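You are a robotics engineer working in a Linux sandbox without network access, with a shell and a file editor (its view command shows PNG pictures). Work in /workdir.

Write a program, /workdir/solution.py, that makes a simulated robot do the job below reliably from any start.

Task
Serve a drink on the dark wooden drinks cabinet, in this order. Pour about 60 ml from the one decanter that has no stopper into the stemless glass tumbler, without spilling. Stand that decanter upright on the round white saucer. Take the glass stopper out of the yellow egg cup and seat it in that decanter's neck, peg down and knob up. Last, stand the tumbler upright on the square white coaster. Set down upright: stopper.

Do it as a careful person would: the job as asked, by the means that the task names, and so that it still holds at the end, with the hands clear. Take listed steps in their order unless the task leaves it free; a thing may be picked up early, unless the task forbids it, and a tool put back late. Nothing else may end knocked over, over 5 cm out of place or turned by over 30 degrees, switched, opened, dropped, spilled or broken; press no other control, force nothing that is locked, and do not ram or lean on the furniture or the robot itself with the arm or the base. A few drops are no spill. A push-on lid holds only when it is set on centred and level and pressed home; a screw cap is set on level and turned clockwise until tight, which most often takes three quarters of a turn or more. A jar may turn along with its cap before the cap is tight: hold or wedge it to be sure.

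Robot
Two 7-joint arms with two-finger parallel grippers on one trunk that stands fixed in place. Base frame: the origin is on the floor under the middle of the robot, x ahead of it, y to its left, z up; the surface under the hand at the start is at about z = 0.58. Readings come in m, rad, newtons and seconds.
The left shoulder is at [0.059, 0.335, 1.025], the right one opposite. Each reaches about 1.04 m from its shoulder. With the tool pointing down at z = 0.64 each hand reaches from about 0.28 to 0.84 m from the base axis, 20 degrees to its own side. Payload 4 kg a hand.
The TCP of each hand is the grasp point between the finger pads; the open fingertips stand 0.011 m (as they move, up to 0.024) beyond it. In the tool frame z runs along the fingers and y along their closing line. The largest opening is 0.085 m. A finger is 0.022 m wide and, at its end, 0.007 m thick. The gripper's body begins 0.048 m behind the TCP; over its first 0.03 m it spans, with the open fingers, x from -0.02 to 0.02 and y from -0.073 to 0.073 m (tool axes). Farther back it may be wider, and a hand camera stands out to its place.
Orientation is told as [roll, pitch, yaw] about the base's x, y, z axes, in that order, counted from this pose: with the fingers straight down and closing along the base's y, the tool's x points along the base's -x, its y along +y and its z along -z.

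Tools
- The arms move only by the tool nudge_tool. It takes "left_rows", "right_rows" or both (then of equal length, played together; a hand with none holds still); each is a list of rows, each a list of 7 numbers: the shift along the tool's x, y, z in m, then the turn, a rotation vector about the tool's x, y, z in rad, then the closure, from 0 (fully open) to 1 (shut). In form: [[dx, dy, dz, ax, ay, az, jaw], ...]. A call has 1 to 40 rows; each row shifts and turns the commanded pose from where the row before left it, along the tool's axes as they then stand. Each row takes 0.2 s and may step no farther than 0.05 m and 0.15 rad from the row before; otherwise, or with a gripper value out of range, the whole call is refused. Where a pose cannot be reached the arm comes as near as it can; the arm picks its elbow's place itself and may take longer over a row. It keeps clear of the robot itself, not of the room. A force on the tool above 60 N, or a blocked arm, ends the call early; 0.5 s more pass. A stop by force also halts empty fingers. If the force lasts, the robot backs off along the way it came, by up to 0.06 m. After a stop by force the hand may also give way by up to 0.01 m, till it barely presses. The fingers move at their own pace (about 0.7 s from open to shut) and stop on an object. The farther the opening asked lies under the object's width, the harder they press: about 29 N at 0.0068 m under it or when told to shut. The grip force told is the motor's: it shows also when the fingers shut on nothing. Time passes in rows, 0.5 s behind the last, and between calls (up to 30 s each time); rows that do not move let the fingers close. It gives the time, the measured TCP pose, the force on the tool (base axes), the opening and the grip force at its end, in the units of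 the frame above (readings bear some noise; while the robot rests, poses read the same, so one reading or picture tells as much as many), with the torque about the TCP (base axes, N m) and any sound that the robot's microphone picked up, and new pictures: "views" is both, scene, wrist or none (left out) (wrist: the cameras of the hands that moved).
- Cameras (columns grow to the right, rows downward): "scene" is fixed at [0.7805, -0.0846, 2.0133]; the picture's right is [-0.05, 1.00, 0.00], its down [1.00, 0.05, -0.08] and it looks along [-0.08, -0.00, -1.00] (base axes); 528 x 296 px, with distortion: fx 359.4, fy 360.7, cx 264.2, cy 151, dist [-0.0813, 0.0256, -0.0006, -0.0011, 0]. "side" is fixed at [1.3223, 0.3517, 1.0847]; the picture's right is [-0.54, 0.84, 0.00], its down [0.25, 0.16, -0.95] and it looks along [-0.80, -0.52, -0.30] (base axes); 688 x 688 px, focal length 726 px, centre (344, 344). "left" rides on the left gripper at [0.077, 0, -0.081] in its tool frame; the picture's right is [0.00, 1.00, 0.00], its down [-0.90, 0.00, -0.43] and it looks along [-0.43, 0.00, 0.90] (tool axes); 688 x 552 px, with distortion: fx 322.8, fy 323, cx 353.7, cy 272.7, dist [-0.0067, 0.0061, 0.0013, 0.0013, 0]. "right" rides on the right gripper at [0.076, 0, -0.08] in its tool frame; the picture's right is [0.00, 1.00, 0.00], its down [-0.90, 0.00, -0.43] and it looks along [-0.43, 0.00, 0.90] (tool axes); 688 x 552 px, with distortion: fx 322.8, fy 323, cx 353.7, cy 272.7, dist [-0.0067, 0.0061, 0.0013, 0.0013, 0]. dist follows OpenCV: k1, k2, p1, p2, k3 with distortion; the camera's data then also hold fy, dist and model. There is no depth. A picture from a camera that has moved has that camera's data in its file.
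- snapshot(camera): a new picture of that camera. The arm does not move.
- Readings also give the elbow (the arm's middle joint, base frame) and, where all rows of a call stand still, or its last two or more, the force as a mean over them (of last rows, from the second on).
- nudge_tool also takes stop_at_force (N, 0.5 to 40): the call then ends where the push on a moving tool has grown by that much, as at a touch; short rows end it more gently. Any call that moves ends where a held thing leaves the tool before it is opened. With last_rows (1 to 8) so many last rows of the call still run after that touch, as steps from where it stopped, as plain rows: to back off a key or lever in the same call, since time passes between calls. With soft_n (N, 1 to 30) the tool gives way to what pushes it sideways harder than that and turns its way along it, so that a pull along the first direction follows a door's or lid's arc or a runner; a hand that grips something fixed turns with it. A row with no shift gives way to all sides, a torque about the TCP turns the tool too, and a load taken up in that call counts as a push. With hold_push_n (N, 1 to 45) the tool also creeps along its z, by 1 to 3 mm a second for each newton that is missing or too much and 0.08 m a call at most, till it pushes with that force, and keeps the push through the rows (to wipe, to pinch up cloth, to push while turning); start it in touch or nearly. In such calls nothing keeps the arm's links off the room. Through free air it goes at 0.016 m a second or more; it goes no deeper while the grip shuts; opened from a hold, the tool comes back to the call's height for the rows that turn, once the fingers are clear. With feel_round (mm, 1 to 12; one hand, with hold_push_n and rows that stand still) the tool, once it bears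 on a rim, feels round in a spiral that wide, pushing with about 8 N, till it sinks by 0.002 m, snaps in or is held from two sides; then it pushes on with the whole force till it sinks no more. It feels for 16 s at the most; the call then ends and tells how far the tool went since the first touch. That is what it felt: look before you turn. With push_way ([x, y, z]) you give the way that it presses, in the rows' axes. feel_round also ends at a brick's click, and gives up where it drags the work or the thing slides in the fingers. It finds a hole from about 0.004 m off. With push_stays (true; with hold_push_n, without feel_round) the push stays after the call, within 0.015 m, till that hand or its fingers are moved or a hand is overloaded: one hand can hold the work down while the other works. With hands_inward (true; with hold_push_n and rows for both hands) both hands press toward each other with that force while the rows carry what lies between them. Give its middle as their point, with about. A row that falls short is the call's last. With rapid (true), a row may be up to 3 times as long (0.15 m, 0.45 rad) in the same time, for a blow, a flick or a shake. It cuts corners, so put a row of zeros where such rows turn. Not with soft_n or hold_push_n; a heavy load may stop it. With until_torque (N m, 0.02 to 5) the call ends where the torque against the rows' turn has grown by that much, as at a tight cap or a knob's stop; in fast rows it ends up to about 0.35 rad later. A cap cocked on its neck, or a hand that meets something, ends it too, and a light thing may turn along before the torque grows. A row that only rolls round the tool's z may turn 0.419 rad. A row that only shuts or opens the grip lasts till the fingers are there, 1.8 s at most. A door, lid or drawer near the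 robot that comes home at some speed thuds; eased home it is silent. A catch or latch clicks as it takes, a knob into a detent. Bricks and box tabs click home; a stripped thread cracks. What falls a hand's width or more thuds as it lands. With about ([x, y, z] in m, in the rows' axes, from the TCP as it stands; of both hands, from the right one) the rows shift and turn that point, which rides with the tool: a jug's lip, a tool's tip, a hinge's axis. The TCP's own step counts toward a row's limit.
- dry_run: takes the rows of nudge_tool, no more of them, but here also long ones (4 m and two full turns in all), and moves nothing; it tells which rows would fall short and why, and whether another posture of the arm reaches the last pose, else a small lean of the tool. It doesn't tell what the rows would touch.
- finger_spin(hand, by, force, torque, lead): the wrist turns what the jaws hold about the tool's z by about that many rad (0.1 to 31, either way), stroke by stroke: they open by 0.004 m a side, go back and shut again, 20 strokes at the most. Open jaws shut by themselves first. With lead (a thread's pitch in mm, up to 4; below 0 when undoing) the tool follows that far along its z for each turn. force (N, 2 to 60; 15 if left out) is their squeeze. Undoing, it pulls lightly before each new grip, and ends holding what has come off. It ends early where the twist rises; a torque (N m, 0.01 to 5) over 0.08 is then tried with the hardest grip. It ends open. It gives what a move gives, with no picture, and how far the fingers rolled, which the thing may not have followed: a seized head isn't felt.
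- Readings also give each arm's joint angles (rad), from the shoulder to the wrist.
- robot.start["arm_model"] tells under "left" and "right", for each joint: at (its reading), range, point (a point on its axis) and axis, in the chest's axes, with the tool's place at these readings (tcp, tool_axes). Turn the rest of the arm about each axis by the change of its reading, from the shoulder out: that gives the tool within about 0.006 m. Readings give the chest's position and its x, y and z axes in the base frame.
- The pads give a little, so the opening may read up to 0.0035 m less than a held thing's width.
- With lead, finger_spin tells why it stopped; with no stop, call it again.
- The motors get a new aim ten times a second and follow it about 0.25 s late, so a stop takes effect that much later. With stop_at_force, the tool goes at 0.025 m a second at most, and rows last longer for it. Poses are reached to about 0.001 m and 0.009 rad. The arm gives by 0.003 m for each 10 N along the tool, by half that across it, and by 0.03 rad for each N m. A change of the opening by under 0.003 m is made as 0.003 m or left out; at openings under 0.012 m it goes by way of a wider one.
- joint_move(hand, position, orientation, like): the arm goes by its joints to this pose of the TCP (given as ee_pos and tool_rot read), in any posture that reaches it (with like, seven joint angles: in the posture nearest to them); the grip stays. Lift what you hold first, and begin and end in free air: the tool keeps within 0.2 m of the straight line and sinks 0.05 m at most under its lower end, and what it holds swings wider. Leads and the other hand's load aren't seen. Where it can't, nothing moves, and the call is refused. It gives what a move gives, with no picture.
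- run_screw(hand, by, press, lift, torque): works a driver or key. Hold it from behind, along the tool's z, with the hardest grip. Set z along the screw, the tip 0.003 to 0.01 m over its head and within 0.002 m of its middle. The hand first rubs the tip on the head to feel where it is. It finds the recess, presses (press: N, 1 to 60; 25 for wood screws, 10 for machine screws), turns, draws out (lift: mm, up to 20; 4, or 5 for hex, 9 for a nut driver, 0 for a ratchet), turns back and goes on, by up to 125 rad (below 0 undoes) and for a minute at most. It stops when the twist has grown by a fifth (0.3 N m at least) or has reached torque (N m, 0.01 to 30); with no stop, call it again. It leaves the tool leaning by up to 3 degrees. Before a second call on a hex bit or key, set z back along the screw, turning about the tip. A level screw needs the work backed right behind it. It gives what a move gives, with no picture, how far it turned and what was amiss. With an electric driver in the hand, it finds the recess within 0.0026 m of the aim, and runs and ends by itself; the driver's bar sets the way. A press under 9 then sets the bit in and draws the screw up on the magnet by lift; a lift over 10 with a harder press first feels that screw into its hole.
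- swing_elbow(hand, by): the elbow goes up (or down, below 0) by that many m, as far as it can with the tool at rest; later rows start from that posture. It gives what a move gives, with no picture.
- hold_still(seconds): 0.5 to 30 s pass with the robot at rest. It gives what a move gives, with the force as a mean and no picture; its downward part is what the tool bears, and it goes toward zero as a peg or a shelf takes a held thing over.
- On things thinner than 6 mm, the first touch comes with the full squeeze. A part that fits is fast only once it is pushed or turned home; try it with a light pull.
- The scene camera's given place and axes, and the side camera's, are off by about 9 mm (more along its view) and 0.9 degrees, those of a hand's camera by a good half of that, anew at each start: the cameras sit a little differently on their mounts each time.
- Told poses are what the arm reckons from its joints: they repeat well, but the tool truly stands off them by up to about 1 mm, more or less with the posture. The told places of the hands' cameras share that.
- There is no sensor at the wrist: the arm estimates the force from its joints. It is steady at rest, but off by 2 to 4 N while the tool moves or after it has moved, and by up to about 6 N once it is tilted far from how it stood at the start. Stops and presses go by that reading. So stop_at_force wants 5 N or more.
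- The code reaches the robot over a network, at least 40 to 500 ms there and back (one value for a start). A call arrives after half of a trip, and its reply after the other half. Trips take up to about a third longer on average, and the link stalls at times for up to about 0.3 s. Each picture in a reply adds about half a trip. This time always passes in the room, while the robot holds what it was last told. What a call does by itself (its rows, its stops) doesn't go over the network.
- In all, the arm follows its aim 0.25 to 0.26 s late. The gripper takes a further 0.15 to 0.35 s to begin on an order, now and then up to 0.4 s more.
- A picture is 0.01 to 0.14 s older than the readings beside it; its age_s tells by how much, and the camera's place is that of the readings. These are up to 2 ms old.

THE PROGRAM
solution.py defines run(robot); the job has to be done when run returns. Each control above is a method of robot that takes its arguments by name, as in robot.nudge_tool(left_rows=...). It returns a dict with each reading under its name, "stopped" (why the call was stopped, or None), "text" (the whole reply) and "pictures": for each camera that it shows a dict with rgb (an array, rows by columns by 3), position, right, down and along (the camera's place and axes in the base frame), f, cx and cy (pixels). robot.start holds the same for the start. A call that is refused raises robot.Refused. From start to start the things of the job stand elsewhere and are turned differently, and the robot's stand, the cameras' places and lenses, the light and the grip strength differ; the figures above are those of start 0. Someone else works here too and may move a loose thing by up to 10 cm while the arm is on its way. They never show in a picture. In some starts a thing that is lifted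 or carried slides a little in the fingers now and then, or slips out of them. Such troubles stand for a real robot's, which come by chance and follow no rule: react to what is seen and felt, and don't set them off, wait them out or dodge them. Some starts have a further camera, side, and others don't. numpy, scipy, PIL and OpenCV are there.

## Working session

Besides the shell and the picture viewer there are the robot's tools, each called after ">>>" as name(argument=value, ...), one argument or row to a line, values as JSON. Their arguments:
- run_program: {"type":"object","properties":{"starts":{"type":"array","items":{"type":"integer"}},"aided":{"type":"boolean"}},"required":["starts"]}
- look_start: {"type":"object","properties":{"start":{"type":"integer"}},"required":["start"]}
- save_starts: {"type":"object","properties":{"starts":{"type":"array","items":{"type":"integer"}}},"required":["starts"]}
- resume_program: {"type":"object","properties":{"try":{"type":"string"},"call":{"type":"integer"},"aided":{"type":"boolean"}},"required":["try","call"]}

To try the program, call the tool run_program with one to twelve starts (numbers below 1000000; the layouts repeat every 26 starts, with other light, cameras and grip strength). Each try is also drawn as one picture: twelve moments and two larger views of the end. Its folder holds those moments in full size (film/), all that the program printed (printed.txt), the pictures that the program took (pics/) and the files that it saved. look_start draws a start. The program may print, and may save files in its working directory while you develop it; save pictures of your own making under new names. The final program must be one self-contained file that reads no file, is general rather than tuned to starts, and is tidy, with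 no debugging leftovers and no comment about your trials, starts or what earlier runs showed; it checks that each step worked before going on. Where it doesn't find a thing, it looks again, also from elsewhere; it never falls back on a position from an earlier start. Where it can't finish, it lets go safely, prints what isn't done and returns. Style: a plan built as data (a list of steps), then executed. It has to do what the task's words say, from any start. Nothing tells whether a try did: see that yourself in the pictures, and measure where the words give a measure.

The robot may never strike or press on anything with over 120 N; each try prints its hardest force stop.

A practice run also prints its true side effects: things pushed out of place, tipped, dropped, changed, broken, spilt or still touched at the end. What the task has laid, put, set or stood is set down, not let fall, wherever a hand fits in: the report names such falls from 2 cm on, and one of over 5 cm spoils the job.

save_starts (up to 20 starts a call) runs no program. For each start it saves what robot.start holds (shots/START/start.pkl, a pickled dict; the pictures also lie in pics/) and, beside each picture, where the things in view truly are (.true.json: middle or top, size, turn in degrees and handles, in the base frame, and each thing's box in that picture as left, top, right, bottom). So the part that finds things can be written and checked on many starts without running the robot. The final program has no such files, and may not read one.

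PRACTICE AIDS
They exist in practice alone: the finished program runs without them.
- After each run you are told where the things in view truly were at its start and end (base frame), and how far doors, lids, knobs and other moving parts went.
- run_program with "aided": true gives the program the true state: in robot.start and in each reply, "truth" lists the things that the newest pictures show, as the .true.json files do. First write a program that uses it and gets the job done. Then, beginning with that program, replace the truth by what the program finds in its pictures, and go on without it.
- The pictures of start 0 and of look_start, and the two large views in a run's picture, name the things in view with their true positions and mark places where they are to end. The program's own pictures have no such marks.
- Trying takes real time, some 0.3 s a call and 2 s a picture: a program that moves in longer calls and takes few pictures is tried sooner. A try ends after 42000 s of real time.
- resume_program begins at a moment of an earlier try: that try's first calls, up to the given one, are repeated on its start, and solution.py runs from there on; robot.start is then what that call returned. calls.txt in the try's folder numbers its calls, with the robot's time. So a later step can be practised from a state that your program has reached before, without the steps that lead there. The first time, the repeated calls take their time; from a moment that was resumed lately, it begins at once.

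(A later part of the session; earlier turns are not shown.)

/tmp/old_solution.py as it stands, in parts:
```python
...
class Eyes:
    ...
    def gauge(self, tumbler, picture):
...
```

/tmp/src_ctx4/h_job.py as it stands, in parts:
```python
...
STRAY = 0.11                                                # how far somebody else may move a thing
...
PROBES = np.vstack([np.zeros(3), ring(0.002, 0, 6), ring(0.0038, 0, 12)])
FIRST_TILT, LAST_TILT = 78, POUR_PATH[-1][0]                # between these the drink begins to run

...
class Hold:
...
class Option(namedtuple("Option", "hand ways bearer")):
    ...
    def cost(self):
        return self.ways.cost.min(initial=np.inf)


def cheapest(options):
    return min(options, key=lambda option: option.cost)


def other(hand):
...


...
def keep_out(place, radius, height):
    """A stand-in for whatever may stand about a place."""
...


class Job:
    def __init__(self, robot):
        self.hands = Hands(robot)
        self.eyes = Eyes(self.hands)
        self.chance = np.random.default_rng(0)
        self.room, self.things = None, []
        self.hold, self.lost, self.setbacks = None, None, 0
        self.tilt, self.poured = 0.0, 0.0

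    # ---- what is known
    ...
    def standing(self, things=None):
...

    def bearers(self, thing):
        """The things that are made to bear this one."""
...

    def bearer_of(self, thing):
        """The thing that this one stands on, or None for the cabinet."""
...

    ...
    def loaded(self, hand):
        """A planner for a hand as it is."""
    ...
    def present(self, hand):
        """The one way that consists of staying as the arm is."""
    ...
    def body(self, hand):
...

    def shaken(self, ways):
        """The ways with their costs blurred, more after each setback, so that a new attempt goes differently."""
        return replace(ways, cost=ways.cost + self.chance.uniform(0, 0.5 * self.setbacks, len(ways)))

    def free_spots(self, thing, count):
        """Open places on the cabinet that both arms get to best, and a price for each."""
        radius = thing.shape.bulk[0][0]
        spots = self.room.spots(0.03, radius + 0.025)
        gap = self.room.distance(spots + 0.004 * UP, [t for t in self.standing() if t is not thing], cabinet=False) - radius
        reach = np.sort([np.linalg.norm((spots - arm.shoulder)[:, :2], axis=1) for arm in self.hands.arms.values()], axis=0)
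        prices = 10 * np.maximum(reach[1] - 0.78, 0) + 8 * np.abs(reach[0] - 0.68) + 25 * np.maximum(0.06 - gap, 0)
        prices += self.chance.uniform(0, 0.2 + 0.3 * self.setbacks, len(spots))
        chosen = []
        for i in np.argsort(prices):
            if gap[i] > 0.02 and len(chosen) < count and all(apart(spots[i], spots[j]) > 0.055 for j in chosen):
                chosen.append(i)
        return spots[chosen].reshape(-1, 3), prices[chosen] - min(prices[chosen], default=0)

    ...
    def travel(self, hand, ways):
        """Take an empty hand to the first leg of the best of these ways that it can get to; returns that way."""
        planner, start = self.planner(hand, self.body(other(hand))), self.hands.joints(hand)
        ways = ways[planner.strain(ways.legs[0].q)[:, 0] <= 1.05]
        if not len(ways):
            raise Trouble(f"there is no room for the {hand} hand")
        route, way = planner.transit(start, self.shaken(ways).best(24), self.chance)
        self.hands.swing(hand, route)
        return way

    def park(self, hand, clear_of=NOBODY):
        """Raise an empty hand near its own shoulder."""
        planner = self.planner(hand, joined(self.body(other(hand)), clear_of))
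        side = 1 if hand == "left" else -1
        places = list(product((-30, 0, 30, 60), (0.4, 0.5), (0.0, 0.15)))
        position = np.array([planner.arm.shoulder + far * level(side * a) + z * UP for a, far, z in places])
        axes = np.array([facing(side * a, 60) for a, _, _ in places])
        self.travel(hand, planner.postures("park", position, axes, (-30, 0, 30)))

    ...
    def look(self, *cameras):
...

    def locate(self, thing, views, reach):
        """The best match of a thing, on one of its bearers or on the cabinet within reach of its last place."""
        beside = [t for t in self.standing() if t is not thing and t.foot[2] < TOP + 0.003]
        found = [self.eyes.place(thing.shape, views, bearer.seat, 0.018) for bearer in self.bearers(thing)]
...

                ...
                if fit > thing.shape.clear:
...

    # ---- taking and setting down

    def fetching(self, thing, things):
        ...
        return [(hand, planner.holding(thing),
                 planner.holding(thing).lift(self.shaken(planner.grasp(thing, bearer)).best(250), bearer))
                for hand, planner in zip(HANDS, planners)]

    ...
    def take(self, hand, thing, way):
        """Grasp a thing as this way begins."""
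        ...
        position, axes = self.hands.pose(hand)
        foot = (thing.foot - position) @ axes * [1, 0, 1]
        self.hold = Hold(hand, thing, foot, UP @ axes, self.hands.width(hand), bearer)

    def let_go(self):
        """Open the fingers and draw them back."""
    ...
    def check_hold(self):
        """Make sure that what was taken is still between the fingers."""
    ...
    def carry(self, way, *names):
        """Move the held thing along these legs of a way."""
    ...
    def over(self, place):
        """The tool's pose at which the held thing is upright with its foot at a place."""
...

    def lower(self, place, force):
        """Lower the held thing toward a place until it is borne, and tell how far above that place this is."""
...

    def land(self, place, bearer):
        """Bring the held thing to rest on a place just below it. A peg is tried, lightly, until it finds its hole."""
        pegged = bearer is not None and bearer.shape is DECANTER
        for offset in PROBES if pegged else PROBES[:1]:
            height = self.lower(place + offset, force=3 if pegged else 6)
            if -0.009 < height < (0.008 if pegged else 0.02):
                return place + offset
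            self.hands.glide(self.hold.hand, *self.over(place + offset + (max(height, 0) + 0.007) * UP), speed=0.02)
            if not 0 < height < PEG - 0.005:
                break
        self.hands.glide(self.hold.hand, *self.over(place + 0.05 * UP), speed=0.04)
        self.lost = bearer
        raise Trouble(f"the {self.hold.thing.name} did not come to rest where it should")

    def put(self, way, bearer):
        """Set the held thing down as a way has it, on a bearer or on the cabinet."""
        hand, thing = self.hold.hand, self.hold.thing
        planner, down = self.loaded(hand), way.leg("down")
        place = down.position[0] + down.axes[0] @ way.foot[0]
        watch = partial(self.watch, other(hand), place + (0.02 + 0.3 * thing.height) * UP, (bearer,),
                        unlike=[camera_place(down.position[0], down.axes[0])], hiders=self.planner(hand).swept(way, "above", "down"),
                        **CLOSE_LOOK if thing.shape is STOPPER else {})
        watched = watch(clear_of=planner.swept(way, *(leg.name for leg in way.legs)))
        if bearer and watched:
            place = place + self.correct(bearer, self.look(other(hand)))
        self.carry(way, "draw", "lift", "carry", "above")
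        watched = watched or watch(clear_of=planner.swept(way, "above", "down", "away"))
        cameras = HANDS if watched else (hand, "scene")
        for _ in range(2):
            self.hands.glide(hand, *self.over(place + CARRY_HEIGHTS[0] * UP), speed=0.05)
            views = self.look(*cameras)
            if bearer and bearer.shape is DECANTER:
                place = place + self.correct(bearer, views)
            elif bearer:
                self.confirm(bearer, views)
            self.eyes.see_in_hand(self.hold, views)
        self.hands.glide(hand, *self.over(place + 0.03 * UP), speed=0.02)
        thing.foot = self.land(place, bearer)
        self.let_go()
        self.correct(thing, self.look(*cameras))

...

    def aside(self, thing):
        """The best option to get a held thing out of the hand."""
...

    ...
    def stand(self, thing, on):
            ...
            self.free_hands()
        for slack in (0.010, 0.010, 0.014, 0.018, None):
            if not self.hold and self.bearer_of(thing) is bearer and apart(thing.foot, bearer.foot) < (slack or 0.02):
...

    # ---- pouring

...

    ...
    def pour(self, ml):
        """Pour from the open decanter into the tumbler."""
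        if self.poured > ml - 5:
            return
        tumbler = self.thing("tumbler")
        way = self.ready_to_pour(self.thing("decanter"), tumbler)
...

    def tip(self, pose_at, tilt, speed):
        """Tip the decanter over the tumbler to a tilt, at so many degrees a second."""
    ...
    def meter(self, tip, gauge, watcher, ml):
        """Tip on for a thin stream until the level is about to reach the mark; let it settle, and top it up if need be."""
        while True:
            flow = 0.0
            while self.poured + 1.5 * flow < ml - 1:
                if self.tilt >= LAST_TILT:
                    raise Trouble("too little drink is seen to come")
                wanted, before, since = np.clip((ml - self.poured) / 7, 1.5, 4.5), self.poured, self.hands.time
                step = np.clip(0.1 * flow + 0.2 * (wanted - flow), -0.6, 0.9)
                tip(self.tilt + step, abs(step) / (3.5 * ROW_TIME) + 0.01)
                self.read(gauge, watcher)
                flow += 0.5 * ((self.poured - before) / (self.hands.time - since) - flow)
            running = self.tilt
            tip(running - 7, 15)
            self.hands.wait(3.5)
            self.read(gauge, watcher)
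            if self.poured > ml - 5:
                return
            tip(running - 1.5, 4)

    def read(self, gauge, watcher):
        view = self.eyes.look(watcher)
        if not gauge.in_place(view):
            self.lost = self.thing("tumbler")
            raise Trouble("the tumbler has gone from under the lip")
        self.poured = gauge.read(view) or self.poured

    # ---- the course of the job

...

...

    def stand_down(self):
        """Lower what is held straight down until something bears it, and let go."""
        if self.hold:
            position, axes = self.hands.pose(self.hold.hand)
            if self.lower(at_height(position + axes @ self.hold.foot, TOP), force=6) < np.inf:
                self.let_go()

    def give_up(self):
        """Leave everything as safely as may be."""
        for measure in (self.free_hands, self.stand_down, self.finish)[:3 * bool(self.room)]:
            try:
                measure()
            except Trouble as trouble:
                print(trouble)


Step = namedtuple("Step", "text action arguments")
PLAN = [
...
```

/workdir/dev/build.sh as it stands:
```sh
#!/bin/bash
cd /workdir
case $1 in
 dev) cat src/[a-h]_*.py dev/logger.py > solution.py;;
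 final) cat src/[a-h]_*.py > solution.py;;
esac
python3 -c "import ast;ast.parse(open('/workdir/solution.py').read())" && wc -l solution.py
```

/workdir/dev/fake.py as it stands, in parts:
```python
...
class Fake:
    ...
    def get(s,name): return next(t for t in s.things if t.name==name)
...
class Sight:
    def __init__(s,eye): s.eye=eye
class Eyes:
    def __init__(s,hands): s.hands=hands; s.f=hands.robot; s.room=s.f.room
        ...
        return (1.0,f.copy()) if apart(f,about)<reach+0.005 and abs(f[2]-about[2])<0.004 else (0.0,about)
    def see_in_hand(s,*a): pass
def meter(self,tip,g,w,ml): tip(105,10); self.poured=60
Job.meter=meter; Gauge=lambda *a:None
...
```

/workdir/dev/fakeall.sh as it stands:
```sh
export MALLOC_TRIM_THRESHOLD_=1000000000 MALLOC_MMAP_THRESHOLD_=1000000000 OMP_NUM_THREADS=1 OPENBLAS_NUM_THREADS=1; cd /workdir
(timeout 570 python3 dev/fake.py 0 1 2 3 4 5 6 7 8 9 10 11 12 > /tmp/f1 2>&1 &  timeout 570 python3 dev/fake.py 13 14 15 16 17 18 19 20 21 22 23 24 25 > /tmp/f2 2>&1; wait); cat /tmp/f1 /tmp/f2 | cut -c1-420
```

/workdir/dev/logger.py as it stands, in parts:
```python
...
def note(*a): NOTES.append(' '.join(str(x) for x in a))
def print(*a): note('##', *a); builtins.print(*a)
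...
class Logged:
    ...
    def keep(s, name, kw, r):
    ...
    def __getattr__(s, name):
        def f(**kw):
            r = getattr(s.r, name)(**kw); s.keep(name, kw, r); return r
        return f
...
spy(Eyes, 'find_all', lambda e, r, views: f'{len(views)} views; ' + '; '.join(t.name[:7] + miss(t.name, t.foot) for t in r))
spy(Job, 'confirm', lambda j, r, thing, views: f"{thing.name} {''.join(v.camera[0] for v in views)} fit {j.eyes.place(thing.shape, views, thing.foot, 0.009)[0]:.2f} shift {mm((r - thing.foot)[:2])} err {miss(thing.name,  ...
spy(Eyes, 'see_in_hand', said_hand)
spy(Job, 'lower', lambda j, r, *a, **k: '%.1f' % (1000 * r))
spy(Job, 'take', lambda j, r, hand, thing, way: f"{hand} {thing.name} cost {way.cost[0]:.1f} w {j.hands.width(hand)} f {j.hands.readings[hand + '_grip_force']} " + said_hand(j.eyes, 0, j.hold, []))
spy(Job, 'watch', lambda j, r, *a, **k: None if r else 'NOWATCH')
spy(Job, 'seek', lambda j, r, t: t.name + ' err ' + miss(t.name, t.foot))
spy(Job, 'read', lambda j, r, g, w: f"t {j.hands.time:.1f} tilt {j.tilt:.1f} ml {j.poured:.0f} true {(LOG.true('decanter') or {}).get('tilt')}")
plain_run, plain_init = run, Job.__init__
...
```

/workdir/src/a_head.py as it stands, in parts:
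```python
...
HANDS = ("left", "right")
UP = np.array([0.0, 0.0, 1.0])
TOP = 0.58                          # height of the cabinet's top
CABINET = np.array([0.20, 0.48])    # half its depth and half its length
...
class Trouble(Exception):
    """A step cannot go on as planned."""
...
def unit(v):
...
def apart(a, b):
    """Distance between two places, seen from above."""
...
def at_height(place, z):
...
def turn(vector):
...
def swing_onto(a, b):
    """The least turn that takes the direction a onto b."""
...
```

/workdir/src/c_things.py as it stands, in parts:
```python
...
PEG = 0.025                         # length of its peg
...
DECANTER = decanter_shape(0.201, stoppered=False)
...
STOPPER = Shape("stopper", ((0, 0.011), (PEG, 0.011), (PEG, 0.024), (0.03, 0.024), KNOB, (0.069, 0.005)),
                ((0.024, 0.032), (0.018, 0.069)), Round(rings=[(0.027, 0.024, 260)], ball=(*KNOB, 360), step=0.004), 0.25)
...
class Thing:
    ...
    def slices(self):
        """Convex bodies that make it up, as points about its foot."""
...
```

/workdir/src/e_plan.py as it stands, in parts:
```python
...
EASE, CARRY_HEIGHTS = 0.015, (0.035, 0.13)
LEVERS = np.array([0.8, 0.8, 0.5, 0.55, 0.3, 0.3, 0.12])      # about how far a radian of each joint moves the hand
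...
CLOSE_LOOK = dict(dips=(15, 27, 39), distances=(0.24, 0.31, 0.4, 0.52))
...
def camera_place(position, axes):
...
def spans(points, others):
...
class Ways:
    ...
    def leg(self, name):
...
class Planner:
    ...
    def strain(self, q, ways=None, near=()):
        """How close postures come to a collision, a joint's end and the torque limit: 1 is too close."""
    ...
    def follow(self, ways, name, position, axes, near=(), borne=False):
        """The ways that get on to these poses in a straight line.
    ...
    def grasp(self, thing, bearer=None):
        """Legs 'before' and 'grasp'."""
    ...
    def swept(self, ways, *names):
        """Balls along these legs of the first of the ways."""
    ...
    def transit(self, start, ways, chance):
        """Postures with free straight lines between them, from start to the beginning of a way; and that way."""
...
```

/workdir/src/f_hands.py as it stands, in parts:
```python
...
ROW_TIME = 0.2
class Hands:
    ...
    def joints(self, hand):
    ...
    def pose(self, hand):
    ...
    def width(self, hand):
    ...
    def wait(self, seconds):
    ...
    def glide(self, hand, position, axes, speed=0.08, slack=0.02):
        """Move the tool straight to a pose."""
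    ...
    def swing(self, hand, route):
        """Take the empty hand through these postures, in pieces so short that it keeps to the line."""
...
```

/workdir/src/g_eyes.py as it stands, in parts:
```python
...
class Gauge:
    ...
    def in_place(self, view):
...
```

```bash
cd /workdir && python3 - <<'E'
h='src/h_job.py'
s=open(h).read()
def sub(old,new):
    global s
    assert old in s, old[:70]; s=s.replace(old,new,1)
def between(a,b,new):
    global s
    i=s.index(a); j=s.index(b,i); s=s[:i]+new+s[j:]
sub('''        return self.ways.cost.min(initial=np.inf)
''','''        return self.ways.cost.min(initial=np.inf)

    def best(self):
        if not len(self.ways):
            raise Trouble("there is no way to move it from where it is")
        return self.ways.best(1)
''')
sub('''        self.hold, self.lost, self.setbacks = None, None, 0
''','''        self.hold, self.lost, self.setbacks = None, None, 0
        self.refused = {hand: np.zeros((0, 7)) for hand in HANDS}       # postures that the robot found no way to
''')
between('    def shaken(','    def free_spots','''    def shaken(self, hand, ways):
        """The ways with their costs blurred, more after each setback, so that a new attempt goes differently."""
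        refusals = (spans(ways.legs[0].q * LEVERS, self.refused[hand] * LEVERS) < 0.35).sum(axis=1)
        return replace(ways, cost=ways.cost + 2 * refusals + self.chance.uniform(0, 0.5 * self.setbacks, len(ways)))

''')
between('''        planner, start = self.planner(hand, self.body(other(hand)))''','    def park(','''        planner = self.planner(hand, self.body(other(hand)))
        ways = ways[planner.strain(ways.legs[0].q)[:, 0] <= 1.05]
        for _ in range(4 if len(ways) else 0):
            route, way = planner.transit(self.hands.joints(hand), self.shaken(hand, ways).best(24), self.chance)
            try:
                self.hands.swing(hand, route)
                return way
            except Refusal:
                self.refused[hand] = np.vstack([self.refused[hand], route[-1]])
        raise Trouble(f"there is no room for the {hand} hand")

''')
sub('self.shaken(planner.grasp(thing, bearer))','self.shaken(hand, planner.grasp(thing, bearer))')
between('    def locate(','    # ---- taking and setting down','''    def look_round(self, hands, views, target, subjects, **sights):
        """These views and more of a place, each from a new side, by these hands in turn."""
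        for hand in hands:
            if self.watch(hand, target, subjects, unlike=[view.eye for view in views], **sights):
                views = views + self.look(hand)
        return views

    def cleared(self, thing, views):
        """The views without what other things hide of this one."""
        hiders = [t.foot + part for t in self.standing() if t not in (thing, *self.bearers(thing)) for part in t.slices()]
        if self.hold:
            position, axes = self.hands.pose(self.hold.hand)
            lean = swing_onto(UP, axes @ self.hold.up)
            hiders += [position + axes @ self.hold.foot + part @ lean.T for part in self.hold.thing.slices()]
        return [view.hidden_by([*view.hiders, *hiders]) for view in views]

    def locate(self, thing, views, reach):
        """The best match of a thing, on one of its bearers or on the cabinet within reach of its last place."""
        beside = [t for t in self.standing() if t is not thing and t.foot[2] < TOP + 0.003]
        found = [self.eyes.place(thing.shape, views, bearer.seat, 0.018) for bearer in self.bearers(thing)]
        found.append(self.eyes.place(thing.shape, views, at_height(thing.foot, TOP), reach, beside))
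        return max(found, key=lambda match_and_foot: match_and_foot[0])

    def refined(self, thing, views, foot):
        """A decanter counts as standing right under its lip, since it may lean in a saucer."""
        if thing.shape is not DECANTER:
            return foot
        return self.eyes.under_neck(views, foot, 0.021 if foot[2] > TOP + 0.003 else 0.006)

    def confirm(self, thing, views):
        """Make sure that the views show a thing in its place rather than elsewhere; returns where they show its foot."""
        views, clear = self.cleared(thing, views), thing.shape.clear
        seen = match(thing.shape.outline, thing.foot[None], UP, views)[1][0]
        fit, foot = self.eyes.place(thing.shape, views, thing.foot, 0.012)
        rival, elsewhere = self.locate(thing, views, STRAY)
        moved = rival > max(fit + 0.02 * (1 + self.setbacks), 0.7 * clear) and apart(elsewhere, thing.foot) > 0.022
        if moved or fit < 0.6 * clear * seen / (seen + 0.3):
            self.lost = thing
            raise Trouble(f"the {thing.name} is not to be seen in its place")
        return self.refined(thing, views, foot) if seen > 0.3 else thing.foot

    def correct(self, thing, views):
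        """Confirm a thing and put its place right; returns by how much."""
        shift = self.confirm(thing, views) - thing.foot
        if np.linalg.norm(shift) > 0.014:
            self.lost = thing
            raise Trouble(f"the {thing.name} is off its place")
        thing.foot = thing.foot + shift
        return shift

    def seek(self, lost):
        """Look from several sides for a lost thing, and for what stood under and on it."""
        pile = sorted((t for t in self.standing() if apart(t.foot, lost.foot) < 0.035), key=lambda t: t.foot[2])
        free = [hand for hand in HANDS if not (self.hold and self.hold.hand == hand)]
        for hand in free:
            now = self.present(hand)
            if len(self.planner(hand, self.body(other(hand))).follow(now, "rise", now.position + 0.15 * UP, now.axes)):
                self.hands.glide(hand, now.position[0] + 0.15 * UP, now.axes[0])
        unknown = keep_out(pile[-1].foot, STRAY + lost.shape.bulk[0][0], pile[-1].height)
        self.things.append(unknown)
        try:
            views = self.look_round((free * 4)[:4], [], at_height(lost.foot, TOP + 0.04), (*pile, unknown),
                                    dips=(45, 55, 65), distances=(0.44, 0.52)) + self.look("scene")
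        finally:
            self.things.remove(unknown)
        for thing in pile:
            cleared = self.cleared(thing, views)
            found = (self.locate(thing, cleared, reach) for reach in (STRAY + 0.02, 2 * CABINET[1]))
            foot = next((foot for fit, foot in found if fit > thing.shape.clear * (1 - 0.05 * self.setbacks)), None)
            if foot is None:
                raise Trouble(f"the {thing.name} is not to be found")
            thing.foot = self.refined(thing, cleared, foot)
        self.lost = None

''')
sub('''        foot = (thing.foot - position) @ axes * [1, 0, 1]
        self.hold = Hold(hand, thing, foot, UP @ axes, self.hands.width(hand), bearer)''','''        foot, up = np.array([thing.foot - position, UP]) @ axes * [1, 0, 1]         # the pads centre and align it
        self.hold = Hold(hand, thing, foot, unit(up), self.hands.width(hand), bearer)''')
between('    def land(','    def aside(','''    def land(self, place, bearer):
        """Bring the held thing to rest on a place just below it. A peg is tried, lightly, until it finds its hole."""
        pegged, clear = bearer is not None and bearer.shape is DECANTER, 0.03
        for spot in place + (PROBES if pegged else PROBES[:1]):
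            self.hover(spot, clear, speed=0.02)
            height = self.lower(spot, force=3 if pegged else 6)
            if -0.009 < height < (0.008 if pegged else 0.02):
                return spot
            clear = max(height, 0) + 0.006
            self.hover(spot, clear, speed=0.02)
            if not 0 < height < PEG - 0.005:
                break
        self.hover(place, 0.05)
        self.lost = bearer
        raise Trouble(f"the {self.hold.thing.name} did not come to rest where it should")

    def put(self, way, bearer):
        """Set the held thing down as a way has it, on a bearer or on the cabinet."""
        hand, thing = self.hold.hand, self.hold.thing
        planner, down = self.loaded(hand), way.leg("down")
        place = down.position[0] + down.axes[0] @ way.foot[0]
        watch = partial(self.watch, other(hand), place + (0.02 + 0.3 * thing.height) * UP, (bearer,),
                        unlike=[camera_place(down.position[0], down.axes[0])],
                        hiders=self.planner(hand).swept(way, "above", "down"), **CLOSE_LOOK if thing.shape is STOPPER else {})
        watched = watch(clear_of=planner.swept(way, *(leg.name for leg in way.legs)))
        self.carry(way, "draw", "lift", "carry", "above")
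        watched = watched or watch(clear_of=planner.swept(way, "above", "down", "away"))
        cameras = HANDS if watched else (hand, "scene")
        for height in (None, CARRY_HEIGHTS[0], CARRY_HEIGHTS[0]):
            if height:
                self.hover(place, height)
            views = self.look(*cameras)
            self.eyes.see_in_hand(self.hold, views)
            if bearer and thing.shape is STOPPER:
                self.confirm(bearer, views)
            elif bearer:
                place = place + self.correct(bearer, views)
        thing.foot = self.land(place, bearer)
        self.let_go()
        views = self.look(*cameras)
        if bearer and thing.shape is DECANTER:
            thing.foot = self.confirm(thing, views)
            views = self.look_round((other(hand), hand), views, thing.seat, (thing, bearer), **CLOSE_LOOK)
        thing.foot = self.confirm(thing, views)

    def move(self, thing, choose):
        """Take a thing, unless it is in hand, and set it down; choose gives the option to go by."""
        if not self.hold:
            option = choose()
            self.take(option.hand, thing, option.best())
        option = choose()
        if not len(option.ways) and not self.hold.lifted:
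            self.let_go()
        self.put(option.best(), option.bearer)

''')
sub('''        for height in (None, CARRY_HEIGHTS[0], CARRY_HEIGHTS[0]):
            if height:
                self.hover(place, height)
            views''','''        for _ in range(2):
            self.hover(place, CARRY_HEIGHTS[0])
            views''')
sub('''    def lower(self, place, force):''','''    def hover(self, place, height, speed=0.05):
        self.hands.glide(self.hold.hand, *self.over(place + height * UP), speed=speed)
        self.check_hold()

    def lower(self, place, force):''')
between('        for slack in (0.010, 0.010','    # ---- pouring','''        for moves in range(5):
            slack = min(0.008 + 0.002 * (moves + self.setbacks), 0.02)
            if not self.hold and self.bearer_of(thing) is bearer and apart(thing.foot, bearer.foot) < slack:
                return
            self.move(thing, partial(self.toward, thing, bearer))
        raise Trouble(f"the {thing.name} does not stand on the {bearer.name}")

''')
sub('''        if self.poured > ml - 5:
            return
        tumbler = self''','''        if self.poured > ml - SHORTFALL:
            return
        tumbler = self''')
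between('''        while True:
            flow = 0.0''','''    # ---- the course''','''        while True:
            flow = 0.0
            while self.poured + 1.5 * flow < ml:
                if self.tilt >= LAST_TILT:
                    raise Trouble("too little drink is seen to come")
                wanted, before, since = np.clip((ml - self.poured) / 7, 1.5, 4.5), self.poured, self.hands.time
                step = np.clip(0.1 * flow + 0.2 * (wanted - flow), -0.6, 0.9)
                tip(self.tilt + step, abs(step) / (3.5 * ROW_TIME) + 0.01)
                self.poured = self.read(gauge, watcher)
                flow += 0.5 * ((self.poured - before) / (self.hands.time - since) - flow)
            running = self.tilt
            tip(running - 7, 15)
            self.hands.wait(3.5)
            self.poured = float(np.median([self.read(gauge, watcher) for _ in range(3)]))
            if self.poured > ml - SHORTFALL:
                return
            tip(running - 1, 4)

    def read(self, gauge, watcher):
        view = self.eyes.look(watcher)
        if not gauge.in_place(view):
            self.lost = self.thing("tumbler")
            raise Trouble("the tumbler has gone from under the lip")
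        return gauge.read(view) or self.poured

''')
sub('FIRST_TILT, LAST_TILT =','SHORTFALL = 6                                               # ml that are not worth topping up\nFIRST_TILT, LAST_TILT =')
between('    def stand_down(','Step = namedtuple','''    def stand_down(self):
        """Lower what is held straight down until something bears it, and let go."""
        if self.hold:
            position, axes = self.hands.pose(self.hold.hand)
            self.lower(at_height(position + axes @ self.hold.foot, TOP), force=6)
            self.let_go()

    def give_up(self):
        """Leave everything as safely as may be."""
        for measure in (self.free_hands, self.stand_down, self.finish) if self.room else ():
            try:
                measure()
            except Trouble as trouble:
                print(trouble)


''')
open(h,'w').write(s)
l='dev/logger.py'; s=open(l).read()
sub('''            r = getattr(s.r, name)(**kw); s.keep(name, kw, r); return r''','''            try: r = getattr(s.r, name)(**kw)
            except s.Refused as e:
                note('REFUSED', len(s.log), name, kw.get('hand'), np.round(kw.get('like', 0), 2), str(e)[:80]); raise
            s.keep(name, kw, r); return r''')
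sub('''ml {j.poured:.0f} true''','''ml {r:.0f} true''')
sub('''fit {j.eyes.place(thing.shape, views, thing.foot, 0.009)[0]:.2f}''','''fit {j.eyes.place(thing.shape, j.cleared(thing, views), thing.foot, 0.012)[0]:.2f}''')
sub('''f"{hand} {thing.name} cost''','''f"{hand} {thing.name} dip {np.degrees(np.arcsin(-j.hands.pose(hand)[1][2, 2])):.0f} draw {1000 * apart(way.leg('lift').position[0], way.leg('grasp').position[0]):.0f} cost''')
open(l,'w').write(s)
f='dev/fake.py'; s=open(f).read()
sub('''    def __init__(s,eye): s.eye=eye
''','''    def __init__(s,eye): s.eye=eye; s.hiders=[]
    def hidden_by(s,h): return s
def match(*a): return [1.0],[1.0]
''')
sub('''    def see_in_hand(s,*a): pass''','''    def see_in_hand(s,*a): pass
    def under_neck(s,views,foot,reach): return foot''')
open(f,'w').write(s)
E
dev/build.sh dev && bash dev/fakeall.sh
```

```text
1859 solution.py
0 78 18 views 9 R:dec 4.2 >sau [there is no free path] [there is no free path] [there is no free path] [there is no free path] [there is no free path] [there is no free path] [there is no free path] [there is no free path] not done: seat the stopper in the decanter; stand the tumbler on the coaster; take the hands clear
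1 130 10 views 9 R:dec 4.9 >sau L:sto 0.5 >dec L:tum 1.3 >coa
2 117 7 views 9 NOWATCH L:dec 3.2 >sau R:sto 3.1 >dec L:tum 0.3 NOWATCH NOWATCH >coa
3 154 37 views 9 L:dec 7.9 >cab R:dec 0.4 >sau L:sto 0.6 >dec L:tum 0.3 >coa
4 66 17 views 9 NOWATCH L:dec 1.9 [there is no free path] [there is no free path] [there is no free path] [there is no free path] [there is no free path] [there is no free path] [there is no free path] [there is no free path] [there is no free path] there is no free path not done: seat the stopper in the decanter; stand the tumbler on the coaster; take the hands clear
5 134 11 views 9 L:dec 4.8 >sau L:sto 0.5 >dec L:tum 0.3 >coa
6 124 18 views 9 R:dec 8.3 >sau R:sto 0.6 >dec R:tum 0.3 >coa
7 182 32 views 9 R:tum 13.9 >cab L:dec 9.5 >cab R:dec 0.7 >sau L:sto 0.6 >dec L:tum 0.9 >coa
8 75 40 views 9 R:dec 8.0 >sau [there is no free path] [there is no free path] [there is no free path] [there is no free path] [there is no free path] [there is no free path] [there is no free path] [there is no free path] not done: seat the stopper in the decanter; stand the tumbler on the coaster; take the hands clear
9 121 9 views 9 NOWATCH R:dec 7.1 >sau R:sto 0.5 >dec R:tum 0.3 NOWATCH NOWATCH >coa
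10 123 7 views 9 R:dec 4.9 >sau R:sto 0.5 >dec L:tum 0.3 >coa
11 133 23 views 9 R:dec 7.7 >sau L:sto 0.5 >dec L:tum 1.6 >coa
12 124 7 views 9 L:dec 1.7 >sau L:sto 0.6 >dec R:tum 1.6 >coa
13 129 10 views 9 R:dec 3.4 >sau R:sto 0.5 >dec L:tum 0.3 >coa
14 149 25 views 9 L:tum 7.1 >cab L:dec 1.1 >sau L:sto 0.5 >dec R:tum 0.3 >coa
15 127 9 views 9 R:dec 7.1 >sau R:sto 0.5 >dec L:tum 0.2 >coa
16 128 9 views 9 R:dec 6.4 >sau R:sto 0.5 >dec L:tum 0.4 >coa
17 72 20 views 9 R:dec 3.4 >sau [there is no free path] [there is no free path] [there is no free path] [there is no free path] [there is no free path] [there is no free path] [there is no free path] [there is no free path] not done: seat the stopper in the decanter; stand the tumbler on the coaster; take the hands clear
18 126 8 views 9 NOWATCH L:dec 3.8 >sau L:sto 2.2 >dec R:tum 0.5 >coa
19 147 27 views 9 R:tum 11.4 >cab L:dec 5.5 [there is no free path] R:sto 0.6 >dec L:tum 0.5 >coa
20 135 8 views 9 R:dec 3.5 >sau L:sto 0.6 >dec L:tum 1.0 >coa
21 124 9 views 9 L:dec 4.4 >sau L:sto 0.5 >dec L:tum 0.7 >coa
22 153 31 views 9 L:dec 10.7 >cab R:dec 0.9 >sau L:sto 0.5 >dec L:tum 0.6 >coa
23 125 21 views 9 R:dec 8.9 >sau R:sto 1.4 >dec R:tum 1.9 NOWATCH NOWATCH >coa
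24 138 9 views 9 R:dec 6.0 >sau L:sto 0.7 >dec L:tum 0.3 >coa
25 124 9 views 9 NOWATCH L:dec 2.3 >sau R:sto 0.8 >dec R:tum 0.3 >coa
```

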